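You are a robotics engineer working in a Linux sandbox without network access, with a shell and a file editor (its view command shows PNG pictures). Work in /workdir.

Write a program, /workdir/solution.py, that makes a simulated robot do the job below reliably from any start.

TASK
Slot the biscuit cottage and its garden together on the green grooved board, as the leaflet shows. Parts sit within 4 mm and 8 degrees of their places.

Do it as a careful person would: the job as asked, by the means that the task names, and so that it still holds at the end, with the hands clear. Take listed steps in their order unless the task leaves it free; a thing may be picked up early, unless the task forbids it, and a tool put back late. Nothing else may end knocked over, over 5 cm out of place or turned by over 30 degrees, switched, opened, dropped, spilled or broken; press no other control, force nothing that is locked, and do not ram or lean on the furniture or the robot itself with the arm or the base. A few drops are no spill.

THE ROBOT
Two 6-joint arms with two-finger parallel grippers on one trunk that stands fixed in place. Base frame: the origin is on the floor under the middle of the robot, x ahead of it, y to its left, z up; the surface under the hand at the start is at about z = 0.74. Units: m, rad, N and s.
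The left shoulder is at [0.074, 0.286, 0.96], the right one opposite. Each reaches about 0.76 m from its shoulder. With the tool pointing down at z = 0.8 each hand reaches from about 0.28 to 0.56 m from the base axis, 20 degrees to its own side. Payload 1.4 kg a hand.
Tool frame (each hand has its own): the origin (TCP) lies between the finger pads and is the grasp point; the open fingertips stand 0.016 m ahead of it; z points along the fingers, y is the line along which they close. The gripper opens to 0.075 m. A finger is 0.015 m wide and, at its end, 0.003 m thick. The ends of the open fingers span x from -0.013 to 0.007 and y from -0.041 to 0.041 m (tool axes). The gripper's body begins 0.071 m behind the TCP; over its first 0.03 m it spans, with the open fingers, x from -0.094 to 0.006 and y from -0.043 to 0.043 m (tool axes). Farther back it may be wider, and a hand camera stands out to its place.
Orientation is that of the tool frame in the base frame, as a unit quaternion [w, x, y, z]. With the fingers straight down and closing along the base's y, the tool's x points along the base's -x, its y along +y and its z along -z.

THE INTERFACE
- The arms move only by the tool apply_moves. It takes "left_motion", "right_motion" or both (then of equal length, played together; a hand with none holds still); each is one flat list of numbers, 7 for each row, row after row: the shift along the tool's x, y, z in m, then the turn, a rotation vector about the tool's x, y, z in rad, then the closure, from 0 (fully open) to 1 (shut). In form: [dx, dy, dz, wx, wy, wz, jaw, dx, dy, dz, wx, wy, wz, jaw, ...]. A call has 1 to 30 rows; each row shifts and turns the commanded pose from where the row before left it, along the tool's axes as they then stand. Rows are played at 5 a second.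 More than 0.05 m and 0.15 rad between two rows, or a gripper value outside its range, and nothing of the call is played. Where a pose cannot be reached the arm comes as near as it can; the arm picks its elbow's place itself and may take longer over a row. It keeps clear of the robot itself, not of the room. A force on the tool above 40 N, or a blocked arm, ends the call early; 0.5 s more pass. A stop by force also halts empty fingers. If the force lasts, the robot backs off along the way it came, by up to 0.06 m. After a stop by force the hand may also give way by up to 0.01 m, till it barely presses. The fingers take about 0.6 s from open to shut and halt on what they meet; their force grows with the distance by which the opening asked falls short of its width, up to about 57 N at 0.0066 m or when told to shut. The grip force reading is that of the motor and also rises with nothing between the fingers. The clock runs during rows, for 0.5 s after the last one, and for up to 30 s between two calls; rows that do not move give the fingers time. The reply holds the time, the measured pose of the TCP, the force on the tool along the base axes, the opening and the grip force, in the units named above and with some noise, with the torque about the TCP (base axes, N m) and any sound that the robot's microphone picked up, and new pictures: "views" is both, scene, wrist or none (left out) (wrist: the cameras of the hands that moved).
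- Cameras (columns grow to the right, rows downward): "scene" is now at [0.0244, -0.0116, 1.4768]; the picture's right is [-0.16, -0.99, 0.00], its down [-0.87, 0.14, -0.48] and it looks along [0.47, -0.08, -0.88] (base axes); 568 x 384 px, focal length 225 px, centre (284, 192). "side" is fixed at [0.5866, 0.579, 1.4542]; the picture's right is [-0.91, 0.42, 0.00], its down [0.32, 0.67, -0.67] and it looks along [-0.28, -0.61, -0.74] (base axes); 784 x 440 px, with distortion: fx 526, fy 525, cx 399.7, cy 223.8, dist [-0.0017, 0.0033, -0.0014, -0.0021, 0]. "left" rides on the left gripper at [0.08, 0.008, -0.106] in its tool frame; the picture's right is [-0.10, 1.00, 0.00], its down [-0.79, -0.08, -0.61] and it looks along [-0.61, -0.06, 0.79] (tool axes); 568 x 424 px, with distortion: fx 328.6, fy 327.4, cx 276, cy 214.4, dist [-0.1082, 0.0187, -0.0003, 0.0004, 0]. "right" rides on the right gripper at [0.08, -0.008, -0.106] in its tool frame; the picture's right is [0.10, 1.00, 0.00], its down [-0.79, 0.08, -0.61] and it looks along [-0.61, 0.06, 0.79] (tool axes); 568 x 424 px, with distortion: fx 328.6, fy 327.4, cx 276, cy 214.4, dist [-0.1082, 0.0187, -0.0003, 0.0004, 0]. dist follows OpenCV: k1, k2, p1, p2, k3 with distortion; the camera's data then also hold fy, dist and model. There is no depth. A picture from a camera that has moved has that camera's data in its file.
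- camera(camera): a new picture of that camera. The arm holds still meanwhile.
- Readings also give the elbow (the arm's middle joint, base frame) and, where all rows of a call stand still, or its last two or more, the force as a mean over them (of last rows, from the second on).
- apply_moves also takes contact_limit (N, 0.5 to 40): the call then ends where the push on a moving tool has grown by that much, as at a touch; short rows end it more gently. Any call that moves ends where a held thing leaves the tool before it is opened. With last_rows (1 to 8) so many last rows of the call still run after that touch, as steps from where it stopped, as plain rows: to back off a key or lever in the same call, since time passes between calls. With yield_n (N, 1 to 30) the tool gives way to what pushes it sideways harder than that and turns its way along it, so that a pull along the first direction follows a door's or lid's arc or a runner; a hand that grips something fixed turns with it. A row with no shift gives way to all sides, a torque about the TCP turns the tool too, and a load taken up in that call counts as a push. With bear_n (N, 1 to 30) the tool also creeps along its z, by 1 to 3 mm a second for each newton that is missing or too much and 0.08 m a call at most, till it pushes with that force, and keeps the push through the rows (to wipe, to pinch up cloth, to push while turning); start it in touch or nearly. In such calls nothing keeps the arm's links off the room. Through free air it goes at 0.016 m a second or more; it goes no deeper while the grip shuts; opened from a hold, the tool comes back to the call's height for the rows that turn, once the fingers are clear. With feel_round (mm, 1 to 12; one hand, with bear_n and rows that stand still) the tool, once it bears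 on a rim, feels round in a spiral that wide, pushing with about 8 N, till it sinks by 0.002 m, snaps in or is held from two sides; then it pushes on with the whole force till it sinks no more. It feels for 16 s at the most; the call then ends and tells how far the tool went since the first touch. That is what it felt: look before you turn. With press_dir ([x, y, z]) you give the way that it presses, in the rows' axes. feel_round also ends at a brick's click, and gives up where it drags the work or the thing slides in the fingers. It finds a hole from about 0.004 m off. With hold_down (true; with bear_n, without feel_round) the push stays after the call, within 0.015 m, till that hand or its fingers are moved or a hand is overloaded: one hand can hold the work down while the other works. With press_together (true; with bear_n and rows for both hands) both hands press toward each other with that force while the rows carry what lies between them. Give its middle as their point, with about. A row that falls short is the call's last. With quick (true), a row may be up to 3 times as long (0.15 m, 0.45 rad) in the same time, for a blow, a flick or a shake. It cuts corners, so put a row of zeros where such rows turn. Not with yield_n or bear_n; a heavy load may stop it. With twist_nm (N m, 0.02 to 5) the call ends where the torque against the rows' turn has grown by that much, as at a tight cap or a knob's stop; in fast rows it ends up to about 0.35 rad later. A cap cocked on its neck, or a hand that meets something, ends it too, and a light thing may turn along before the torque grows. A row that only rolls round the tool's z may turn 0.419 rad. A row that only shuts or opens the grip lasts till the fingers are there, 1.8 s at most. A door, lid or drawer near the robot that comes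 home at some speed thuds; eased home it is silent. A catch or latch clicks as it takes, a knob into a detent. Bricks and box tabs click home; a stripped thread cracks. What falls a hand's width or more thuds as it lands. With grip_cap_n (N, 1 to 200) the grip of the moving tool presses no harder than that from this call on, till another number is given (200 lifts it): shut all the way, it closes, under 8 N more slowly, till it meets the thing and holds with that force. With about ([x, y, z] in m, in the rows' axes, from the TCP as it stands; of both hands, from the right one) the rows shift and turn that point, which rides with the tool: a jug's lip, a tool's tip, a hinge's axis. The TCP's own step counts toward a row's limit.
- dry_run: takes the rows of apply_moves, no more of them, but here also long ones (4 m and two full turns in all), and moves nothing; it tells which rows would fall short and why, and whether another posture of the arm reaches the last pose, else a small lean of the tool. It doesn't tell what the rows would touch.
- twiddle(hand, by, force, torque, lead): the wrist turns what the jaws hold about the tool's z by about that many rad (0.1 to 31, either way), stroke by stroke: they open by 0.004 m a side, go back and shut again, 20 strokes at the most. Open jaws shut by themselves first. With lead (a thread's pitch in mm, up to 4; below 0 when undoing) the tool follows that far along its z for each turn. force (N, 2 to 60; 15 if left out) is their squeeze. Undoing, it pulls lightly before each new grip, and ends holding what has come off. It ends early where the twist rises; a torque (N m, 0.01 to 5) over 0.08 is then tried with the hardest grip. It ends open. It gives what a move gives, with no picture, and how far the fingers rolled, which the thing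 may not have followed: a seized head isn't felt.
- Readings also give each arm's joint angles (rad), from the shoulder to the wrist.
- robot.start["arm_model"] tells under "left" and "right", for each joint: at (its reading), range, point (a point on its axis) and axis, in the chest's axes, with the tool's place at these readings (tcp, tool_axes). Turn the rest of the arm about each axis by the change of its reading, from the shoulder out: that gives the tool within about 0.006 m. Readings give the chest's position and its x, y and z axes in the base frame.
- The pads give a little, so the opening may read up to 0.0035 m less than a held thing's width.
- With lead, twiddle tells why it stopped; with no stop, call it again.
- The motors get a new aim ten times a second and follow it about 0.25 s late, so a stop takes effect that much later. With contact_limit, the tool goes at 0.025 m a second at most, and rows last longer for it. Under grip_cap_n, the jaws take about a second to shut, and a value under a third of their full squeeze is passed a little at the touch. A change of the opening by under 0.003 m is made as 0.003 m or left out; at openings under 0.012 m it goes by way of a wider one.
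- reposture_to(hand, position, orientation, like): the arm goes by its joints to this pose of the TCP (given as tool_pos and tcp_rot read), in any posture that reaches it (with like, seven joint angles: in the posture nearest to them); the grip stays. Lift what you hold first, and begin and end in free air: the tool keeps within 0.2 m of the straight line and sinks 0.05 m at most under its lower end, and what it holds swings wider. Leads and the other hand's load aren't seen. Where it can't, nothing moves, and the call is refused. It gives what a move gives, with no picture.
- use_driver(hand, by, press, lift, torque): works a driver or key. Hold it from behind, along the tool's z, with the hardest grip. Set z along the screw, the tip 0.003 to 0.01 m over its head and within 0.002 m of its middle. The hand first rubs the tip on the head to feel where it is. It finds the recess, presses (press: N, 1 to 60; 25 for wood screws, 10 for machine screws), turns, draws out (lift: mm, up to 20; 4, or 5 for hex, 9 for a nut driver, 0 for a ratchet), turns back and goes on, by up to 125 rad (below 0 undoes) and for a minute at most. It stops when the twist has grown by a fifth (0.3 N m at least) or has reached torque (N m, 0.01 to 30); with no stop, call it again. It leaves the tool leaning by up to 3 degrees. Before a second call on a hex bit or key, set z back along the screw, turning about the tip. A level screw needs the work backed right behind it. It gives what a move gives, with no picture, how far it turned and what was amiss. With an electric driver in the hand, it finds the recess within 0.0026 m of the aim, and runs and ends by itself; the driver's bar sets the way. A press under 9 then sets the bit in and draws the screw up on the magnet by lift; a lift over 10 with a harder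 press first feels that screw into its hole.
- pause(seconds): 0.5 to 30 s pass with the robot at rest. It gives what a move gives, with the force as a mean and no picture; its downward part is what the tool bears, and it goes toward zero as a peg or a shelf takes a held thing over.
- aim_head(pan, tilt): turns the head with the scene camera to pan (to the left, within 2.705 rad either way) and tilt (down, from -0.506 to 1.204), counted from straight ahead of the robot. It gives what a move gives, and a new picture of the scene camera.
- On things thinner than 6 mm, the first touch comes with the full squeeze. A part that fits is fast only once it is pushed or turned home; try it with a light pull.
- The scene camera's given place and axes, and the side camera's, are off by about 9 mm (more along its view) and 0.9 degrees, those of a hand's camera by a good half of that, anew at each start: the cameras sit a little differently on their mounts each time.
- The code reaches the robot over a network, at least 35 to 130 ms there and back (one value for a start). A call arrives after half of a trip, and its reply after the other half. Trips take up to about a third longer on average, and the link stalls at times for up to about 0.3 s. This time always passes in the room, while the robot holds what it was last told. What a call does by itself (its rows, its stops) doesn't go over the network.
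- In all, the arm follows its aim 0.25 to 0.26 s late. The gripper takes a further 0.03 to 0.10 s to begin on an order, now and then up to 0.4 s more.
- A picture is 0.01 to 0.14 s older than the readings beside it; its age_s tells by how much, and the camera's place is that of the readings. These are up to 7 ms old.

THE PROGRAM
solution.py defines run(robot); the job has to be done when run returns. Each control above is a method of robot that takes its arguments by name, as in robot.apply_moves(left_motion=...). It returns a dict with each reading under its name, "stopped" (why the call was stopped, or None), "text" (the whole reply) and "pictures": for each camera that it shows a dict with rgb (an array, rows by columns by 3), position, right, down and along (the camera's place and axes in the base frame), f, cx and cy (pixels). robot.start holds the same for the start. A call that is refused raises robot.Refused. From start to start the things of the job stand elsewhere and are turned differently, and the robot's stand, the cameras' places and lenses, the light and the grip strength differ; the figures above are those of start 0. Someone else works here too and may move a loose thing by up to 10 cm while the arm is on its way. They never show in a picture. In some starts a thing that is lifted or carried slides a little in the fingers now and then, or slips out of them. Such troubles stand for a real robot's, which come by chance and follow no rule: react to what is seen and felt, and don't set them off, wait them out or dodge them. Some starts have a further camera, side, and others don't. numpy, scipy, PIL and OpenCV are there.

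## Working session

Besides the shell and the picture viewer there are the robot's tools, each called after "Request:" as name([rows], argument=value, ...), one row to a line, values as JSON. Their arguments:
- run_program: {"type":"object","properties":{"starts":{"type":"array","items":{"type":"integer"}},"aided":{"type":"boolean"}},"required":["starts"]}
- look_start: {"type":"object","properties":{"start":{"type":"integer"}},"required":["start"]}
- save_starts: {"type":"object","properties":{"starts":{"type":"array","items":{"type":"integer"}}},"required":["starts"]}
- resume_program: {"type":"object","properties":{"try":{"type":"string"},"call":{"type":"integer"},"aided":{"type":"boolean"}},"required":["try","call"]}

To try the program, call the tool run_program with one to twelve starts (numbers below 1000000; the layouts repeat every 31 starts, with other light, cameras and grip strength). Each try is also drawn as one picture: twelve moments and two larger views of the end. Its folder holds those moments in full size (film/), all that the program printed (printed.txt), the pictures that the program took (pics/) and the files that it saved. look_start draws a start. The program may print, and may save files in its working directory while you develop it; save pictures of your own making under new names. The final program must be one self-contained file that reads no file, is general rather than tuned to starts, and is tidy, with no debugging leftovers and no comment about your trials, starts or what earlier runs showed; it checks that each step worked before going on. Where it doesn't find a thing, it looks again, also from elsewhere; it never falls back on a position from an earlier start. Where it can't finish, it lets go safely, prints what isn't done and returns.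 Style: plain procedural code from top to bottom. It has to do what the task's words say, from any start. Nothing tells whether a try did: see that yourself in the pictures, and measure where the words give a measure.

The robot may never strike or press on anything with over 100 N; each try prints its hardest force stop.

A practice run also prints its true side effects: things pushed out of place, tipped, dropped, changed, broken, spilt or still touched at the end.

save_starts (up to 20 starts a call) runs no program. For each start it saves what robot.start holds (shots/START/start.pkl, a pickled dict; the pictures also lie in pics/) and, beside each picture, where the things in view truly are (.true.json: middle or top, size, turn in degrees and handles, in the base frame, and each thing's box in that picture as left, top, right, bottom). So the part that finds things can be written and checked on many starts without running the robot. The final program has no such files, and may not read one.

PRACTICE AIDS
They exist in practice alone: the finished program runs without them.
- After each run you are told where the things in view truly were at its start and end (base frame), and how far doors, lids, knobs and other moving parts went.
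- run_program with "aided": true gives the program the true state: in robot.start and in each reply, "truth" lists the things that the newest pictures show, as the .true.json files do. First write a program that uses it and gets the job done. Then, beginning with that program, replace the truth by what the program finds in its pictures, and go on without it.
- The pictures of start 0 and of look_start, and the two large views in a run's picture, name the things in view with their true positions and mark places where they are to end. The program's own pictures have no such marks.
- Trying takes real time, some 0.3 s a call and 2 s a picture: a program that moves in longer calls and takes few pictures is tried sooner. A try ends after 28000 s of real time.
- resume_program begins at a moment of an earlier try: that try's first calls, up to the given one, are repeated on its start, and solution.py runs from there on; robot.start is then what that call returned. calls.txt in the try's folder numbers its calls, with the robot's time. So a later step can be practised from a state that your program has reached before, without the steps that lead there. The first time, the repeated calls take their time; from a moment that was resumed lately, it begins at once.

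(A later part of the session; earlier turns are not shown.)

```bash
cd /workdir && cat src/d_arm.py src/e_vision.py src/f_world.py
```

```text
# ---------------------------------------------------------------- the arms' geometry

SHOULDER = {"left": shift(0.06, 0.3, 0.96), "right": shift(0.06, -0.3, 0.96)}
UPPER, FORE, KINK, WRIST, HAND, CRANK, OUTSET = 0.264, 0.2522, 0.2402, 0.074, 0.1663, 0.044, 0.02
JOINT_AXES = (2, 1, 1, 1, 2, 2)
JOINT_LOW = np.array([-2.5, -1.536, 0.45, -1.536, -1.536, -2.059])
JOINT_HIGH = np.array([2.5, 2.059, 3.054, 1.536, 1.536, 2.059])
DOWN = turn(y=np.pi)
FULL_OPENING, FINGERTIP = 0.075, 0.015


def box_corners(xs, ys, zs):
    return [(x, y, z) for x in xs for y in ys for z in zs]


def finger(side):
    """One finger, from its inner face outward; each section is (z, x of its back, thickness)."""
    sections = [[(x, side * y, z) for x in (back, 6) for y in (0, thickness)]
                for z, back, thickness in ((15, -7, 3), (-15, -33, 9), (-37, -57, 18), (-53, -96, 28), (-72, -96, 28))]
    return [lump(sections[0] + sections[1], "finger", 3), lump(sections[1] + sections[2], "finger", 6),
            lump(sections[2] + sections[3] + sections[4], "finger", 10)]


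FINGERS = {side: finger(side) for side in (-1, 1)}
PALM = [lump(box_corners((-96, 6), (-45, 45), (-100, -62)), "finger", 12),
        lump([(x, y, z) for x, y in ellipse(-44, 0, 33, 33, 8) for z in (-100, -205)], "finger", 16)]
HAND_CAMERA = [lump(box_corners((66, 110), (-26, 26), (-138, -96)), "finger", 12),
               lump(box_corners((-10, 66), (-10, 10), (-132, -114)), "finger", 14)]
LINKS = {2: [lump([(x, y, z + 0.245 * x) for x in (0, 245) for y, z in ellipse(0, 0, 42, 42, 6)], "finger", 30)],
         3: [lump(box_corners((-35, 110), (-36, 36), (-40, 75)), "finger", 24)]}


def joints_for(shoulder, tool):
    """The six joint angles (elbow up) for this tool pose; a pose out of reach gives a straight elbow."""
    x_axis, z_axis = tool[:3, 0], tool[:3, 2]
    wrist = tool[:3, 3] - CRANK * x_axis - HAND * z_axis - shoulder[:3, 3]
    pan = np.arctan2(wrist[1], wrist[0])
    outward, aside = np.array([np.cos(pan), np.sin(pan), 0]), np.array([-np.sin(pan), np.cos(pan), 0])
    pitch = np.arctan2(-z_axis[2], z_axis @ outward)
    out = np.hypot(wrist[0], wrist[1]) - OUTSET - WRIST * np.cos(pitch)
    up = wrist[2] + WRIST * np.sin(pitch)
    span = np.hypot(out, up)
    lift = np.arctan2(out, up) - np.arccos(min((UPPER ** 2 + span ** 2 - FORE ** 2) / (2 * UPPER * span), 1))
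    elbow = KINK + np.arccos(np.clip((span ** 2 - UPPER ** 2 - FORE ** 2) / (2 * UPPER * FORE), -1, 1))
    x_unrolled = -np.sin(pitch) * outward - (0, 0, np.cos(pitch))
    y_unrolled = z_axis[[1, 2, 0]] * x_unrolled[[2, 0, 1]] - z_axis[[2, 0, 1]] * x_unrolled[[1, 2, 0]]
    roll = np.arctan2(y_unrolled @ x_axis, x_unrolled @ x_axis)
    yaw = np.arcsin(np.clip(z_axis @ aside, -1, 1))
    return np.array([pan, lift, elbow, pitch - lift - elbow + np.pi / 2, yaw, roll])


def leeway(joints):
    """How far the joints stay from the ends of their ranges (rad)."""
    return min((joints - JOINT_LOW).min(), (JOINT_HIGH - joints).min())


def links_at(shoulder, joints):
    """The frames of the six joints, and last the tool's."""
    pan, lift, elbow, pitch, yaw, roll = joints
    frames = [shoulder @ turn(z=pan)]
    for step in (shift(x=OUTSET) @ turn(y=lift),
                 shift(z=UPPER) @ turn(y=elbow - np.pi / 2),
                 shift(x=FORE * np.cos(KINK), z=FORE * np.sin(KINK)) @ turn(y=pitch),
                 shift(x=WRIST) @ turn(z=yaw),
                 turn(y=np.pi / 2) @ turn(z=roll),
                 shift(x=CRANK, z=HAND)):
        frames.append(frames[-1] @ step)
    return frames


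def arm_bodies(shoulder, joints, opening):
    """The fingers, palm, wrist, forearm and (last) camera as bodies."""
    links = links_at(shoulder, joints)
    return ([{"pose": links[-1] @ shift(y=side * opening / 2), "solids": FINGERS[side]} for side in (-1, 1)]
            + [{"pose": links[-1], "solids": PALM}]
            + [{"pose": links[number], "solids": solids} for number, solids in LINKS.items()]
            + [{"pose": links[-1], "solids": HAND_CAMERA}])


def skin_of(bodies):
    return np.concatenate([carry(body["pose"], solid["skin"]) for body in bodies for solid in body["solids"]])


# ---------------------------------------------------------------- fitting shapes to pictures

LOG_AXES = np.array([[1 / 3, 1, 0.5], [1 / 3, -1, 0.5], [1 / 3, 0, -1]])


def tones(rgb):
    """Log brightness and two log colour ratios; a colour cast only adds to them."""
    return np.log(np.asarray(rgb, np.float32) + 8) @ LOG_AXES.astype(np.float32)


def camera_pose(picture):
    pose = shift(*picture["position"])
    pose[:3, :3] = Rotation.from_matrix(np.c_[picture["right"], picture["down"], picture["along"]]).as_matrix()
    return pose


def make_view(picture):
    rgb = cv2.GaussianBlur(picture["rgb"].astype(np.float32), (0, 0), 0.6)
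    return {"pose": camera_pose(picture), "rgb": rgb, "tones": tones(rgb),
            "focal": np.array([picture["f"], picture.get("fy", picture["f"])]),
            "centre": np.array([picture["cx"], picture["cy"]]) - 0.5,
            "dist": np.array(picture.get("dist", np.zeros(5)), float)}


def project(view, points):
    """Pixels of these points; those behind the camera or far aside land outside the picture."""
    local = carry(inv(view["pose"]), points)
    x, y = np.clip(local[:, :2] / np.maximum(local[:, 2:], 1e-6), -2, 2).T
    k1, k2, p1, p2, k3 = view["dist"]
    r2 = x * x + y * y
    gain = 1 + r2 * (k1 + r2 * (k2 + r2 * k3))
    bent = np.c_[x * gain + 2 * p1 * x * y + p2 * (r2 + 2 * x * x),
                 y * gain + 2 * p2 * x * y + p1 * (r2 + 2 * y * y)]
    return np.where(local[:, 2:] > 0.01, bent * view["focal"] + view["centre"], -1e4)


def rays_through(view, pixels):
    flat = (np.asarray(pixels, float) - view["centre"]) / view["focal"]
    flat = cv2.undistortPoints(flat.reshape(-1, 1, 2), np.eye(3), view["dist"])[:, 0]
    return unit(np.c_[flat, np.ones(len(flat))]) @ view["pose"][:3, :3].T


def in_picture(view, pixels, border):
    size = view["rgb"].shape[1::-1]
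    return ((pixels > border) & (pixels < np.array(size) - 1 - border)).all(-1)


def sample(image, pixels):
    pixels = pixels.astype(np.float32)
    return cv2.remap(image, pixels[..., 0], pixels[..., 1], cv2.INTER_LINEAR, borderMode=cv2.BORDER_REPLICATE)


def visible_edges(view, movers, others, coarse=False):
    """Points on the movers' edges that the camera can see, with the change of tone across each."""
    solids = [(body["pose"], solid) for body in movers for solid in body["solids"]]
    points = np.concatenate([carry(pose, solid["points"]) for pose, solid in solids])
    tangents, normals = (np.concatenate([solid[key] @ pose[:3, :3].T for pose, solid in solids])
                         for key in ("tangents", "normals"))
    eye, bodies = view["pose"][:3, 3], movers + others
    sight = unit(points - eye)
    tangents = tangents + np.cross(normals, sight)
    index = np.flatnonzero(in_picture(view, project(view, points), 3) & (np.abs((normals * sight).sum(1)) < 0.11))
    reach = np.linalg.norm(points[index] - eye, axis=1)
    index = index[cast(bodies, eye, sight[index])[0] > reach - 0.3 * MM]
    if len(index) == 0:
        return None
    points, tangents = points[index], tangents[index]
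    pixels = project(view, points)
    run = project(view, points + tangents * MM) - pixels
    across = unit(run)[:, ::-1] * (1, -1)
    _, paint, normal, _ = cast(bodies, eye, rays_through(view, np.r_[pixels - 1.3 * across, pixels + 1.3 * across]))
    shade = 0.62 + 0.38 * normal[:, 2:]
    before, after = np.split(tones(RGB[paint] * np.maximum(shade, 0.45)), 2)
    step = after - before
    slant = np.linalg.norm(np.cross(tangents, sight[index]), axis=1)
    contrast = np.linalg.norm(step[:, 1:], axis=1) - 0.08 if coarse else np.linalg.norm(step, axis=1)
    keep = (contrast > 0.12) & (slant > 0.12)
    if keep.sum() < 6:
        return None
    blur = np.hypot(1, 0.4 * MM * view["focal"][0] / np.linalg.norm(points - eye, axis=1))
    return {"points": points[keep], "across": across[keep], "step": step[keep], "blur": blur[keep],
            "weight": np.clip(np.linalg.norm(run[keep], axis=1) / 1.5, 0.15, 1)}


def edge_response(view, edges, pixels, coarse):
    """How well the picture shows each edge (first axis) at these pixels: about 1 for a clean match.

    A coarse search goes mostly by colour, which shadows and parallel creases do not imitate."""
    scale = np.array([0.15 if coarse else 0.67, 1, 1], np.float32)
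    across = edges["across"][:, None] * (2.0 if coarse else 1.3)
    seen = (sample(view["tones"], pixels + across) - sample(view["tones"], pixels - across)) * scale
    step = edges["step"] * scale
    match = (seen * step[:, None]).sum(2) / np.maximum((step * step).sum(1), 0.03)[:, None]
    alike = (unit(seen) * unit(step)[:, None]).sum(2)
    return np.maximum(match, 0) * np.maximum(alike, 0) ** (4 if coarse else 2)


def best_slide(view, edges, span):
    """The shift in the picture (pixels) under which most edges match."""
    edges = {key: value[::len(value) // 500 + 1] for key, value in edges.items()}
    line = np.arange(-span, span + 0.1, 1.5)
    slides = np.stack(np.meshgrid(line, line), -1).reshape(-1, 2)
    match = np.minimum(edge_response(view, edges, project(view, edges["points"])[:, None] + slides, True), 0.6)
    score = (edges["weight"] @ match).reshape(len(line), -1)
    score = cv2.GaussianBlur(score, (0, 0), 0.8).ravel() * (1 - 0.15 * (slides ** 2).sum(1) / span ** 2)
    return slides[score.argmax()]


def find_edges(view, edges, pixels, span):
    """The pixel of each edge in the picture, sought across it, and how clearly it shows."""
    offsets = np.arange(-span - 0.5, span + 0.6, 0.5)
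    across = edges["across"][:, None]
    line = pixels[:, None] + offsets[:, None] * across
    match = edge_response(view, edges, line, span > 5) * in_picture(view, line, 2)
    peak = (match >= np.roll(match, 1, 1)) & (match >= np.roll(match, -1, 1))
    peak[:, [0, -1]] = False
    merit = peak * np.sqrt(np.minimum(match, 1.0)) * np.exp(-0.5 * (offsets / span) ** 2)
    rows, best = np.arange(len(line)), merit.argmax(1)
    clear = np.clip((match[rows, best] * peak[rows, best] - 0.12) / 0.35, 0, 1)
    near = np.arange(-1.5, 1.6, 0.25)
    line = line[rows, best][:, None] + near[:, None] * across
    slope = sample(view["rgb"], line + 0.6 * across) - sample(view["rgb"], line - 0.6 * across)
    slope = np.maximum((slope * unit(slope[:, 4:9].sum(1))[:, None]).sum(2), 0)
    top = np.maximum(slope - 0.7 * slope.max(1, keepdims=True), 0) + 1e-9
    return (line * top[..., None]).sum(1) / top.sum(1)[:, None], clear


def pixel_rates(view, points, across, frame):
    """How far each edge point moves across its edge (pixels) as its body moves in this frame."""
    pixels = project(view, points)
    pull = np.stack([((project(view, points + d) - pixels) * across).sum(1) for d in np.eye(3) * 1e-5], 1) / 1e-5
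    return np.c_[pull, np.cross(points - frame[:3, 3], pull)] @ np.kron(np.eye(2), frame[:3, :3])


def fit(view, movers, others, frame, prior):
    """The small motion, in frame, that brings the movers onto the picture.

    prior is the covariance of that motion. Returns it with the covariance that is left, the share
    of the edges that then match and their number; None where the movers are out of sight."""
    edges = visible_edges(view, movers, others)
    if edges is None:
        return None
    rates = pixel_rates(view, edges["points"], edges["across"], frame)
    doubt = 3 * np.sqrt(np.percentile(((rates @ prior) * rates).sum(1), 80))
    spans = [span for span in (30, 20, 12, 8, 4) if span < 1.5 * doubt] + [3, 2.5]
    stiffness, six = np.linalg.inv(prior), np.zeros(6)
    for span in [None] * int(doubt > 10) + spans:
        motion = frame @ from_six(six) @ inv(frame)
        moved = [dict(body, pose=motion @ body["pose"]) for body in movers]
        edges = visible_edges(view, moved, others, span is None or span > 5) or visible_edges(view, moved, others)
        if edges is None:
            return None
        pixels = project(view, edges["points"])
        if span is None:
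            found, clear, width = pixels + best_slide(view, edges, min(doubt, 48)), np.full(len(pixels), 0.1), 50
        else:
            (found, clear), width = find_edges(view, edges, pixels, span), np.maximum(span / 2, edges["blur"])
        home = carry(inv(motion), edges["points"])
        for _ in range(4):
            points = carry(frame @ from_six(six) @ inv(frame), home)
            miss = ((found - project(view, points)) * edges["across"]).sum(1)
            rates = pixel_rates(view, points, edges["across"], frame @ from_six(six))
            weight = edges["weight"] * clear / (edges["blur"] * (1 + (miss / width) ** 2)) ** 2
            normal = rates.T @ (rates * weight[:, None]) + stiffness
            six = six + np.linalg.solve(normal, rates.T @ (weight * miss) - stiffness @ six)
    share = edges["weight"] @ ((np.abs(miss) < 1.05 * edges["blur"]) * (clear > 0.2)) / edges["weight"].sum()
    return {"six": six, "cov": np.linalg.inv(normal), "share": share, "count": edges["weight"].sum()}


# ---------------------------------------------------------------- what is where (a Kalman filter)
# Each thing (shoulders and cameras too) has a pose in its parent's frame and six unknowns: the error
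# of that pose. Each arm has twelve more: the lasting errors of its joint readings, and their play.

def spread(x, y, z, roll, pitch, yaw):
    """A covariance from uncertainties in mm and degrees."""
    return np.diag(np.square([x * MM, y * MM, z * MM, roll * DEG, pitch * DEG, yaw * DEG]))


def on_table(shift_mm, turn_deg):
    return spread(shift_mm, shift_mm, 0.01, 0.01, 0.01, turn_deg)


JOINT_ERROR, JOINT_PLAY, TOOL_ERROR = 0.045, 0.0025, 4 * MM
SHOULDER_ERROR = spread(15, 15, 15, 1e-4, 1e-4, 1e-4)
MOUNT_ERROR = spread(3, 4, 6, 0.35, 0.35, 0.35)
HEAD_ERROR = spread(8, 8, 10, 0.7, 0.7, 0.7)
FIT_ERROR = spread(0.15, 0.15, 0.15, 0.07, 0.07, 0.07)
EDGE_ON_ERROR = spread(3, 0, 3, 0, 3, 0)
SIZE_ERROR = 0.003
GROOVE_PLAY = spread(0.8, 0.4, 0.15, 0.5, 0.15, 0.4)
GOOD_SHARE = 0.5


def reset_unknowns(world, name, cov):
    if name not in world["slots"]:
        world["slots"][name] = slice(len(world["cov"]), len(world["cov"]) + 6)
        world["cov"] = np.pad(world["cov"], (0, 6))
    slot = world["slots"][name]
    world["cov"][slot, :] = world["cov"][:, slot] = 0
    world["cov"][slot, slot] = cov


def put(world, name, kind, parent, local, cov):
    world["things"][name] = {"kind": kind, "parent": parent, "local": local}
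    reset_unknowns(world, name, cov)


def loosen(world, name, cov):
    slot = world["slots"][name]
    world["cov"][slot, slot] += cov


def read_pose(reading, hand):
    w, x, y, z = reading[hand + "_tcp_rot"]
    pose = shift(*reading[hand + "_tool_pos"])
    pose[:3, :3] = Rotation.from_quat([x, y, z, w]).as_matrix()
    return pose


def joint_bias(world, hand):
    return world["bias"][hand + " error"] + world["bias"][hand + " play"]


def shoulder_of(world, hand):
    return world["things"][hand + " shoulder"]["local"]


def true_joints(world, hand):
    return world["joints"][hand] + joint_bias(world, hand)


def take_reading(world, reading):
    """Notes where the arms are; a joint that has moved has taken up its play anew."""
    world["reading"] = reading
    for hand in HANDS:
        joints = joints_for(SHOULDER[hand], read_pose(reading, hand))
        kept = np.exp(-np.abs(joints - world["joints"].get(hand, joints)) / 0.02)
        world["joints"][hand] = joints
        slot = world["slots"][hand + " play"]
        world["bias"][hand + " play"] *= kept
        world["cov"][slot, :] *= kept[:, None]
        world["cov"][:, slot] *= kept
        world["cov"][slot, slot] += np.diag((1 - kept ** 2) * JOINT_PLAY ** 2)


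def new_world(robot):
    """The arms as they read at the start: their joints may be well off, but the tools lie near where they read."""
    world = {"robot": robot, "things": {}, "slots": {}, "cov": np.zeros((0, 0)), "bias": {}, "joints": {},
             "aim": {}, "jaw": {}, "lens": {}, "random": np.random.default_rng(0), "corners": np.array([(0.45, -0.33, TABLE_Z), (0.45, 0.2, TABLE_Z)])}
    for hand in HANDS:
        for name, sigma in ((hand + " error", JOINT_ERROR), (hand + " play", JOINT_PLAY)):
            world["bias"][name] = np.zeros(6)
            reset_unknowns(world, name, np.eye(6) * sigma ** 2)
        put(world, hand + " shoulder", None, None, SHOULDER[hand], SHOULDER_ERROR)
        world["aim"][hand], world["jaw"][hand] = read_pose(robot.start, hand), 0.0
        picture = robot.start["pictures"].get(hand) or robot.camera(camera=hand)["pictures"][hand]
        world["lens"][hand] = make_view(picture)
        put(world, hand + " camera", None, hand, inv(world["aim"][hand]) @ camera_pose(picture), MOUNT_ERROR)
    take_reading(world, robot.start)
    for hand in HANDS:
        rates = rates_of(world, hand, pose_of(world, hand))[:3]
        both = world["cov"] @ rates.T
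        world["cov"] -= both @ np.linalg.solve(rates @ both + np.eye(3) * TOOL_ERROR ** 2, both.T)
    return world


def pose_of(world, name):
    if name is None:
        return np.eye(4)
    if name in HANDS:
        return links_at(shoulder_of(world, name), true_joints(world, name))[-1]
    thing = world["things"][name]
    return pose_of(world, thing["parent"]) @ thing["local"]


def rates_of(world, name, frame):
    """How a thing moves, in this frame, with each of the filter's unknowns."""
    rates = np.zeros((6, len(world["cov"])))
    while name in world["things"]:
        rates[:, world["slots"][name]] = adjoint(inv(frame) @ pose_of(world, name))
        name = world["things"][name]["parent"]
    if name in HANDS:
        links = links_at(shoulder_of(world, name), true_joints(world, name))
        rates[:, world["slots"][name + " shoulder"]] = adjoint(inv(frame) @ shoulder_of(world, name))
        screws = np.transpose([adjoint(inv(frame) @ link)[:, 3 + axis] for link, axis in zip(links, JOINT_AXES)])
        rates[:, world["slots"][name + " error"]] = rates[:, world["slots"][name + " play"]] = screws
    return rates


def children(world, parent):
    return [name for name, thing in world["things"].items() if thing["parent"] == parent and thing["kind"]]


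def bodies_of(world, names):
    return [{"pose": pose_of(world, name), "solids": SHAPES[world["things"][name]["kind"]]} for name in names]


def all_but(world, names):
    return [name for name, thing in world["things"].items() if thing["kind"] and name not in names]


def arm_now(world, hand):
    return arm_bodies(shoulder_of(world, hand), true_joints(world, hand), world["reading"][hand + "_grip_width"] + MM)


def occluders(world, camera, names):
    """Everything but these things that may stand in the camera's way."""
    bodies = bodies_of(world, all_but(world, names))
    for hand in HANDS:
        bodies += arm_now(world, hand)[:3 if camera == hand + " camera" else None]
    return bodies


def track(world, view, name, slacks=()):
    """Matches a thing (with what stands on it) to the picture and, if it fits, learns from that.

    Each slack is a way in which the thing may have been displaced; one is taken only if it fits
    clearly better. A white rack on the white mat is known by its parts alone. Returns the share of edges that match, or None where the thing is out of sight."""
    view["pose"], frame = pose_of(world, view["camera"]), pose_of(world, name)
    group = children(world, name) + [name] * (name not in RACK_GROOVES)
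    movers, others = bodies_of(world, group), occluders(world, view["camera"], group)
    rates = rates_of(world, name, frame) - rates_of(world, view["camera"], frame)
    sight = carry(inv(frame), view["pose"][:3, 3])
    known = rates @ world["cov"] @ rates.T + FIT_ERROR
    known[:3, :3] += np.outer(sight, sight) * SIZE_ERROR ** 2
    if world["things"][name]["kind"] in HALF_OUTLINES and abs(unit(sight)[1]) < 0.3:
        known += EDGE_ON_ERROR
    best = None
    for slack in (np.zeros((6, 6)), *slacks):
        result = fit(view, movers, others, frame, known + slack)
        if result and (best is None or result["share"] > best["share"] + 0.05):
            best = dict(result, slack=slack)
        if best and best["share"] > 0.9:
            break
    if best is None or best["count"] < 12:
        return None
    if best["share"] >= GOOD_SHARE:
        loosen(world, name, best["slack"])
        prior = known + best["slack"]
        gain = world["cov"] @ rates.T @ np.linalg.inv(prior)
        world["cov"] -= gain @ (prior - best["cov"]) @ gain.T
        change = gain @ best["six"]
        for key, slot in world["slots"].items():
            if key in world["bias"]:
                world["bias"][key] += change[slot]
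            elif key in world["things"]:
                world["things"][key]["local"] = world["things"][key]["local"] @ from_six(change[slot])
    return best["share"]


def put_rack(world, rack, pose, cov):
    put(world, rack, rack, None, pose, cov)
    for number, (kind, x, y, heading) in enumerate(RACK_GROOVES[rack]):
        put(world, f"{kind} {number + 1}", kind, rack, spot(x, y, RACK_TOP, heading), GROOVE_PLAY)
```

```bash
cd /workdir && cat src/g_plan.py src/h_move.py
```

```text
# ---------------------------------------------------------------- keeping clear

ARM_PADS = np.concatenate([np.full(len(solid["skin"]), solid["pad"])
                           for body in arm_bodies(np.eye(4), np.zeros(6), 0) for solid in body["solids"]])
UP = np.array([0.0, 0.0, 1.0])
FAR = 0.04


def other(hand):
    return HANDS[1 - HANDS.index(hand)]


def mark_room(world):
    """Boxes to keep out of: the table, the robot's own plate, and what may stand right of, left of and behind the kit."""
    points = np.r_[world["corners"], skin_of(bodies_of(world, ["board", *RACK_GROOVES]))]
    points = points[points[:, 2] > TABLE_Z / 2]
    world["corners"] = np.array([points.min(0), points.max(0)])
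    right, left = world["corners"][:, 1].min() - 0.1, world["corners"][:, 1].max()
    back = world["corners"][:, 0].max() + 0.015
    world["room"] = np.array(
        [[(-1, -1, 0), (2, 1, TABLE_Z - 0.008)], [(-1, -0.45, 0.797), (0.168, 0.45, 0.854)],
         [(-1, -2, 0), (2, right, 2)], [(0.15, left + 0.04, 0), (2, 1, TABLE_Z + 0.02)],
         [(pose_of(world, "house rack")[0, 3] - 0.09, left + 0.065, 0), (2, 1, 0.9)]]
        + [[(back + 0.4 * height, right + 0.2, 0), (2, 1, TABLE_Z + height + 0.06)] for height in np.arange(0, 0.25, 0.03)])


def surroundings(world, without, arms=()):
    """What a hand has to keep clear of: the room, all things but those named, and these bodies of the other arm."""
    return {"things": cKDTree(skin_of(bodies_of(world, all_but(world, without))), balanced_tree=False),
            "room": world["room"], "arm": cKDTree(skin_of(arms) if arms else [(9, 9, 9)])}


def gap(around, points, pads):
    """The least distance of these padded points from the surroundings, up to FAR."""
    low, high, least = points.min(0) - FAR, points.max(0) + FAR, FAR
    for tree, margin in ((around["things"], 0.0), (around["arm"], 0.02)):
        limit = least + margin + pads
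        near = ((points > tree.mins - limit[:, None]) & (points < tree.maxes + limit[:, None])).all(1)
        if near.any():
            away = tree.query(points[near], eps=0.1, distance_upper_bound=limit[near].max())[0]
            least = min(least, (away - pads[near]).min() - margin)
    for box in around["room"][((around["room"][:, 0] < high) & (around["room"][:, 1] > low)).all(1)]:
        outside = points - np.clip(points, *box)
        least = min(least, np.sqrt(np.einsum("ij,ij->i", outside, outside).min()))
    return least


def arm_gap(around, shoulder, joints, opening):
    return gap(around, skin_of(arm_bodies(shoulder, joints, opening)), ARM_PADS)


def strain(world, hand, tool):
    """The cost of a tool pose near the arm's limits; infinite beyond them."""
    joints = joints_for(shoulder_of(world, hand), tool) - joint_bias(world, hand)
    spare = leeway(joints)
    return 6 * max(0.0, 0.16 - spare) + 2 * max(0.0, 1.0 - joints[2]) if spare > 0.04 else np.inf


# ---------------------------------------------------------------- choosing a grip

# x and z (mm) of spots where the fingers may pinch a biscuit's faces, and what each costs.
FACE_GRIPS = {
    "wall": [(0, 50, 0), (18, 50, 0.1), (47, 48, 0.6)],
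    "gable": [(0, 86, 0), (22, 76, 0.2), (45, 55, 0.7)],
    "cleft tree": [(11, 58, 0), (19, 42, 0.2)],
    "pointed tree": [(17, 47, 0.2), (22, 32, 0.4), (0, 88, 0.8)],
    "toadstool": [(0, 39, 0)], "frog": [(0, 42, 0)], "gate": [(0, 37, 0)],
    "fence": [(0, 30, 0), (17, 30, 0.2)],
}
# Height and width (mm) where they may close on two edges instead, and what that costs.
EDGE_GRIPS = {
    "wall": [(55, 60.8, 1.5)], "gable": [(110, 7.6, 0.6)], "cleft tree": [(58, 43, 0.7), (36, 58, 0.8)],
    "pointed tree": [(58, 43, 0.4), (36, 58, 0.6)], "toadstool": [(25, 44, 1.0)], "frog": [(38, 42, 0.7)],
    "gate": [(27, 44, 0.4), (33, 44, 0.7)], "fence": [(25, 68, 0.9), (31, 68, 1.2)],
}
# How far above its place (mm) a part first meets what takes it.
ENTRY = {"gable": 60, "pointed tree": 72, "roof": 13, "gumdrop": 17}
HOVER = 9 * MM
DETOUR = 1.5


def grips_for(kind):
    """The ways to hold a part: the tool's pose in the part's frame, the width held, the cost."""
    grips = []
    for lean in np.arange(-70, 71, 7) * DEG:
        tool = turn(y=lean) @ DOWN
        across = turn(z=90 * DEG) @ tool
        cost = 0.8 * lean ** 2
        for x, z, extra in FACE_GRIPS.get(kind, []):
            grips += [(spot(side * x, 0, z, 0) @ tool, 8, cost + extra, True) for side in (-1, 1)[not x:]]
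        for z, width, extra in EDGE_GRIPS.get(kind, []):
            grips.append((spot(0, 0, z, 0) @ across @ shift(z=-6 * MM), width, cost + extra, False))
        tip = shift(z=-FINGERTIP)
        dip = 6.5 * abs(np.sin(lean))
        if kind == "roof" and abs(lean) < 50 * DEG:
            grips += [(spot(x, 0, 0.5 + dip, 0) @ tool @ tip, 58, 2 * cost + abs(x) / 40, False) for x in (-14, 0, 14)]
        if kind == "gumdrop":
            grips.append((spot(0, 0, 2.5 + dip / 2, 0) @ tool @ tip @ shift(z=-4 * MM * abs(lean)), 24, cost, False))
    part, palm = cKDTree(SKINS[kind]), skin_of([{"pose": np.eye(4), "solids": PALM + HAND_CAMERA}])
    return [{"tool": tool, "width": width * MM, "cost": cost, "face": face} for tool, width, cost, face in grips
            if part.query(carry(tool, palm))[0].min() > 10 * MM]


GRIPS = {kind: grips_for(kind) for kind in ORDER}


def likenesses(kind):
    """The turns that leave a part looking the same."""
    count = 18 if kind == "gumdrop" else 2
    return [turn(z=2 * np.pi * i / count) for i in range(count)]


def opening_for(grip, spare):
    """The fingers' opening with this much to spare on either side, as far as there is room for it."""
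    return min(grip["width"] + 2 * (min(spare, 3 * MM) if 0.06 < grip["width"] < 0.062 else spare), FULL_OPENING)


def way_out(pose):
    """The direction in which a part leaves the seat that it has in this pose."""
    return pose[:3, 2] if pose[2, 2] > 0.7 else UP


def seat_at(parent, local, entry, cost=0.0, tilt=np.eye(4), name=None):
    """A seat that a part meets entry above it; it is let go there, displaced by tilt."""
    return {"parent": parent, "local": local, "entry": entry, "cost": cost, "tilt": tilt, "name": name}


def seats_for(kind, place):
    """Where the hand needs it, a roof is hooked over its tabs too flat, or a foot set in its groove askew."""
    if kind == "roof":
        hinge = shift(y=29 * MM)
        tilts = [(6 * angle, hinge @ turn(x=-angle) @ inv(hinge)) for angle in np.array([0, 9, 17, 24]) * DEG]
    else:
        angles = (0,) if kind in ENTRY else (0, -4, 4, -7, 7)
        tilts = [(abs(angle) / 4, shift(z=abs(angle) * MM / 4) @ turn(x=angle * DEG)) for angle in angles]
    return [seat_at("board", place, ENTRY.get(kind, RAIL) * MM, cost, tilt) for cost, tilt in tilts]


def stations(world, hand, grip, kind, seats):
    """Each way in which the hand reaches one of these seats with this grip, cheapest first."""
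    found = []
    for seat in seats:
        pose = pose_of(world, seat["parent"]) @ seat["local"]
        for likeness in likenesses(kind):
            low = pose @ seat["tilt"] @ likeness @ grip["tool"]
            high = shift(*way_out(pose) * (seat["entry"] + HOVER)) @ low
            cost = strain(world, hand, low)
            cost = max(cost, strain(world, hand, high)) if np.isfinite(cost) else cost
            if np.isfinite(cost):
                found.append(dict(seat, likeness=likeness, tools=(low, high), cost=cost + seat["cost"]))
    return sorted(found, key=lambda station: station["cost"])


def best_station(around, shoulder, found, opening, budget):
    """The cheapest of these stations once the room round the hand is counted in."""
    best = None
    for station in found:
        if station["cost"] >= budget:
            break
        room = min(arm_gap(around[station["name"]], shoulder, joints_for(shoulder, tool), opening)
                   for tool in station["tools"])
        cost = station["cost"] + (max(0.0, 8 * MM - room) / (5 * MM)) ** 2
        if room > 1.5 * MM and cost < budget:
            best, budget = dict(station, cost=cost), cost
    return best


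def plan_move(world, kind, sources, targets):
    """The best hand and grip for taking a part from one of the sources to one of the targets; None if there is none."""
    options = []
    for hand in HANDS:
        for grip in GRIPS[kind]:
            picks = stations(world, hand, grip, kind, sources)
            places = picks and stations(world, hand, grip, kind, targets)
            if places:
                options.append((grip["cost"] + picks[0]["cost"] + places[0]["cost"], hand, grip, picks, places))
    around = {seat["name"]: surroundings(world, [seat["name"]]) for seat in sources}
    best = {"cost": np.inf}
    for least, hand, grip, picks, places in sorted(options, key=lambda option: option[0]):
        if least >= best["cost"]:
            break
        budget, shoulder = best["cost"] - grip["cost"], shoulder_of(world, hand)
        pick = best_station(around, shoulder, picks, opening_for(grip, 8 * MM), budget - places[0]["cost"])
        place = pick and best_station({None: around[pick["name"]]}, shoulder, places, opening_for(grip, 4 * MM),
                                      budget - pick["cost"])
        if place:
            best = {"cost": grip["cost"] + pick["cost"] + place["cost"], "hand": hand, "grip": grip,
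                    "pick": pick, "place": place}
    return best if "hand" in best else None


def resting_seats(world, kind, names):
    """Where a part may wait for a second grip: in a free groove or, a flat one, on a free spot of the table."""
    if kind in GROOVE_LENGTH:
        seats = [seat_at(parent, spot(x, y, top, heading), RAIL * MM)
                 for parent, top, grooves in [("board", LAWN_TOP, BOARD_GROOVES),
                                              *((rack, RACK_TOP, RACK_GROOVES[rack]) for rack in RACK_GROOVES)]
                 for owner, x, y, heading in grooves if GROOVE_LENGTH[owner] > GROOVE_LENGTH[kind] - 4]
    else:
        seats = [seat_at(None, shift(x, y, TABLE_Z) @ turn(z=heading * DEG), 0.0)
                 for x in (0.26, 0.32, 0.38) for y in np.arange(-0.24, 0.25, 0.04)
                 for heading in ((0, 45, 90, 135) if kind == "roof" else (0,))]
    around = surroundings(world, [])
    skin = SKINS[kind][SKINS[kind][:, 2] > (RAIL + 8) * MM] if kind in GROOVE_LENGTH else SKINS[kind]
    return [seat for seat in seats
            if around["things"].query(carry(pose_of(world, seat["parent"]) @ seat["local"], skin))[0].min() > 7 * MM]


def plan_route(world, kind, names, place):
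    """The next move toward filling this place with one of these parts: straight there, or to a resting seat."""
    sources = [seat_at(world["things"][name]["parent"], world["things"][name]["local"], RAIL * MM, name=name)
               for name in names]
    best = plan_move(world, kind, sources, seats_for(kind, place))
    if best is None or best["cost"] > 2 * DETOUR:
        rests = []
        for seat in resting_seats(world, kind, names):
            onward = plan_move(world, kind, [seat], seats_for(kind, place))
            if onward:
                rests.append(dict(seat, cost=onward["cost"] + DETOUR))
        first = plan_move(world, kind, sources, rests)
        if first and (best is None or first["cost"] < best["cost"]):
            best = first
    return best
# ---------------------------------------------------------------- moving

PARK = {hand: joints_for(SHOULDER[hand], shift(0.25, y, 0.99) @ turn(y=-0.2) @ DOWN)
        for hand, y in zip(HANDS, (0.35, -0.32))}
LEVERS = np.array([0.5, 0.5, 0.45, 0.3, 0.22, 0.13])
MOST_LEAD = 14 * MM


def as_read(world, hand, joints):
    """The pose that the tool reads when the joints truly stand at these angles."""
    return links_at(SHOULDER[hand], joints - joint_bias(world, hand))[-1]


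def lead_of(world, hand):
    """How far the commanded pose lies from where the tool has come to rest, in the tool's axes."""
    return to_six(inv(read_pose(world["reading"], hand)) @ world["aim"][hand])


def between(start, end, step):
    six = to_six(inv(start) @ end)
    count = int(np.ceil(max(np.linalg.norm(six[:3]) / step, np.linalg.norm(six[3:]) / min(0.145, 5 * step), 1)))
    return [start @ from_six(six * (i + 1) / count) for i in range(count)]


def play(world, hand, aims, step=0.03, **options):
    """Leads the commanded pose through these aims and lets the arm come to rest; False where it was cut short."""
    poses = [world["aim"][hand]]
    for aim in aims:
        poses += between(poses[-1], aim, step)
    rows = [[*to_six(inv(a) @ b), world["jaw"][hand]] for a, b in zip(poses, poses[1:] + poses[-1:])]
    for first in range(0, len(rows), 30):
        reply = world["robot"].apply_moves(**{hand + "_motion": np.ravel(rows[first:first + 30]).tolist()}, **options)
        take_reading(world, reply)
        if reply["stopped"] or "out of reach" in reply["text"]:
            world["aim"][hand] = read_pose(reply, hand)
            return False
    world["aim"][hand] = poses[-1]
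    return True


def set_opening(world, hand, opening):
    world["jaw"][hand] = float(np.clip(1 - opening / FULL_OPENING, 0, 1))


def shortened(vector, most):
    return vector * min(1, most / (np.linalg.norm(vector) + 1e-9))


def glide(world, hand, goal, step=6 * MM):
    """Goes straight to this tool pose, keeping the lead that the joints' friction needs but no more."""
    lead, axes = lead_of(world, hand), read_pose(world["reading"], hand)[:3, :3]
    ahead = axes @ lead[:3]
    ahead = np.r_[shortened(ahead[:2], 4.5 * MM), shortened(ahead[2:], 7 * MM)]
    lead = np.r_[ahead @ axes, shortened(lead[3:], 1.5 * DEG)]
    joints = np.clip(joints_for(shoulder_of(world, hand), goal) - joint_bias(world, hand), JOINT_LOW, JOINT_HIGH)
    return play(world, hand, [links_at(SHOULDER[hand], joints)[-1] @ from_six(lead)], step)


def reach(world, hand, goal, tolerance, tries=4):
    """Glides to this tool pose until the readings agree; False if it is held up.

    The tolerance is one length, or three in the tool's axes."""
    for _ in range(tries):
        miss = to_six(inv(goal) @ pose_of(world, hand))
        if (np.abs(miss[:3]) < tolerance).all() and np.abs(miss[3:]).max() < 1.5 * DEG:
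            break
        if not glide(world, hand, goal) or np.linalg.norm(lead_of(world, hand)[:3]) > MOST_LEAD:
            return False
    return True


def relax(world, hand):
    """Takes the push off the tool."""
    play(world, hand, [read_pose(world["reading"], hand)])


def wiggle(world, hand, way, radius):
    """Leads the tool twice round a small circle across this direction while its push stays."""
    first = unit(np.cross(way, (1, 0, 0)))
    circle = [radius * (np.cos(angle) * first + np.sin(angle) * np.cross(way, first)) for angle in np.arange(17) * np.pi / 4]
    return play(world, hand, [shift(*point) @ world["aim"][hand] for point in circle] + [world["aim"][hand]])


def lifted(shoulder, joints, height):
    """The joints with the tool raised by this much, and drawn in as far as the reach demands."""
    tool = links_at(shoulder, joints)[-1]
    inward = unit((shoulder - tool)[:3, 3] * (1, 1, 0))
    for back in np.arange(0, 0.17, 0.02) if height else ():
        joints = joints_for(shoulder, shift(*(UP * height + inward * back)) @ tool)
        joints = np.clip(joints, JOINT_LOW + 0.12, JOINT_HIGH - 0.12)
        if joints[2] > 0.65:
            break
    return joints


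def joint_line(start, end, step):
    count = int(np.ceil(np.linalg.norm((end - start) * LEVERS) / step + 1e-6))
    return [start + (end - start) * (i + 1) / count for i in range(count)]


def room_along(world, around, hand, start, end, opening, floor):
    """The least room round the arm and what it holds on this line of joints; it stops looking below floor."""
    held = carry(inv(pose_of(world, hand)), np.r_[np.zeros((0, 3)), *(
        skin_of(bodies_of(world, [name]))[::4] for name in children(world, hand))])
    room, line = FAR, joint_line(start, end, 0.022)
    for joints in line[::4] + line[2::4] + line[1::2]:
        arm = arm_bodies(shoulder_of(world, hand), joints, opening)
        room = min(room, gap(around, np.r_[skin_of(arm)[::2], carry(arm[2]["pose"], held)],
                             np.r_[ARM_PADS[::2], np.zeros(len(held))]))
        if room <= floor:
            break
    return room


def find_path(world, hand, goal, opening, arms):
    """Up, across and down again, no higher than it takes: the corners in joints, and the room they leave."""
    around = surroundings(world, children(world, hand), arms)
    ends = []
    for joints in (true_joints(world, hand), goal):
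        floor = min(room_along(world, around, hand, joints, joints, opening, -1), 8 * MM) - 3 * MM
        vias = {height: lifted(shoulder_of(world, hand), joints, height) for height in (0, 0.025, 0.05, 0.085, 0.12, 0.17)}
        ends.append([])
        for height, via in vias.items():
            if room_along(world, around, hand, ends[-1][-1][1] if ends[-1] else via, via, opening, floor) <= floor:
                break
            ends[-1].append((height, via))
    paths = [(a + b, [first, last]) for a, first in ends[0] for b, last in ends[1]]
    paths += [(1 + a + b, [first, PARK[hand], last]) for a, first in ends[0][-2:] for b, last in ends[1][-2:]]
    best, most = None, 0.0
    for _, vias in sorted(paths, key=lambda path: path[0]):
        room = min(room_along(world, around, hand, a, b, opening, most + 2 * MM) for a, b in zip(vias, vias[1:]))
        if room > most + 2 * MM:
            best, most = vias + [goal], room
        if most > 28 * MM:
            break
    return best, most


def travel(world, hand, goal, opening=None):
    """Takes the arm through free air to these joint angles; an empty other hand makes way if need be."""
    width = max(opening or 0, world["reading"][hand + "_grip_width"])
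    path, room = find_path(world, hand, goal, width, arm_now(world, other(hand)))
    if room < 20 * MM and not children(world, other(hand)) and not parked(world, other(hand)) and goal is not PARK[hand]:
        park(world, other(hand))
        path, room = find_path(world, hand, goal, width, arm_now(world, other(hand)))
    if room < 5 * MM:
        return False
    if opening is not None:
        set_opening(world, hand, opening)
    if np.linalg.norm(lead_of(world, hand)[:3]) > MOST_LEAD:
        world["aim"][hand] = read_pose(world["reading"], hand)
    line = [true_joints(world, hand)]
    for corner, step in zip(path, (0.025, *[0.05] * (len(path) - 2), 0.02)):
        if np.abs(corner - line[-1]).max() > 1e-3:
            line += joint_line(line[-1], corner, step) + [corner]
    return play(world, hand, [as_read(world, hand, joints) for joints in line[1:]], 0.048)


def parked(world, hand):
    return np.abs(true_joints(world, hand) - PARK[hand]).max() < 0.15


def park(world, hand):
    return parked(world, hand) or travel(world, hand, PARK[hand])
```

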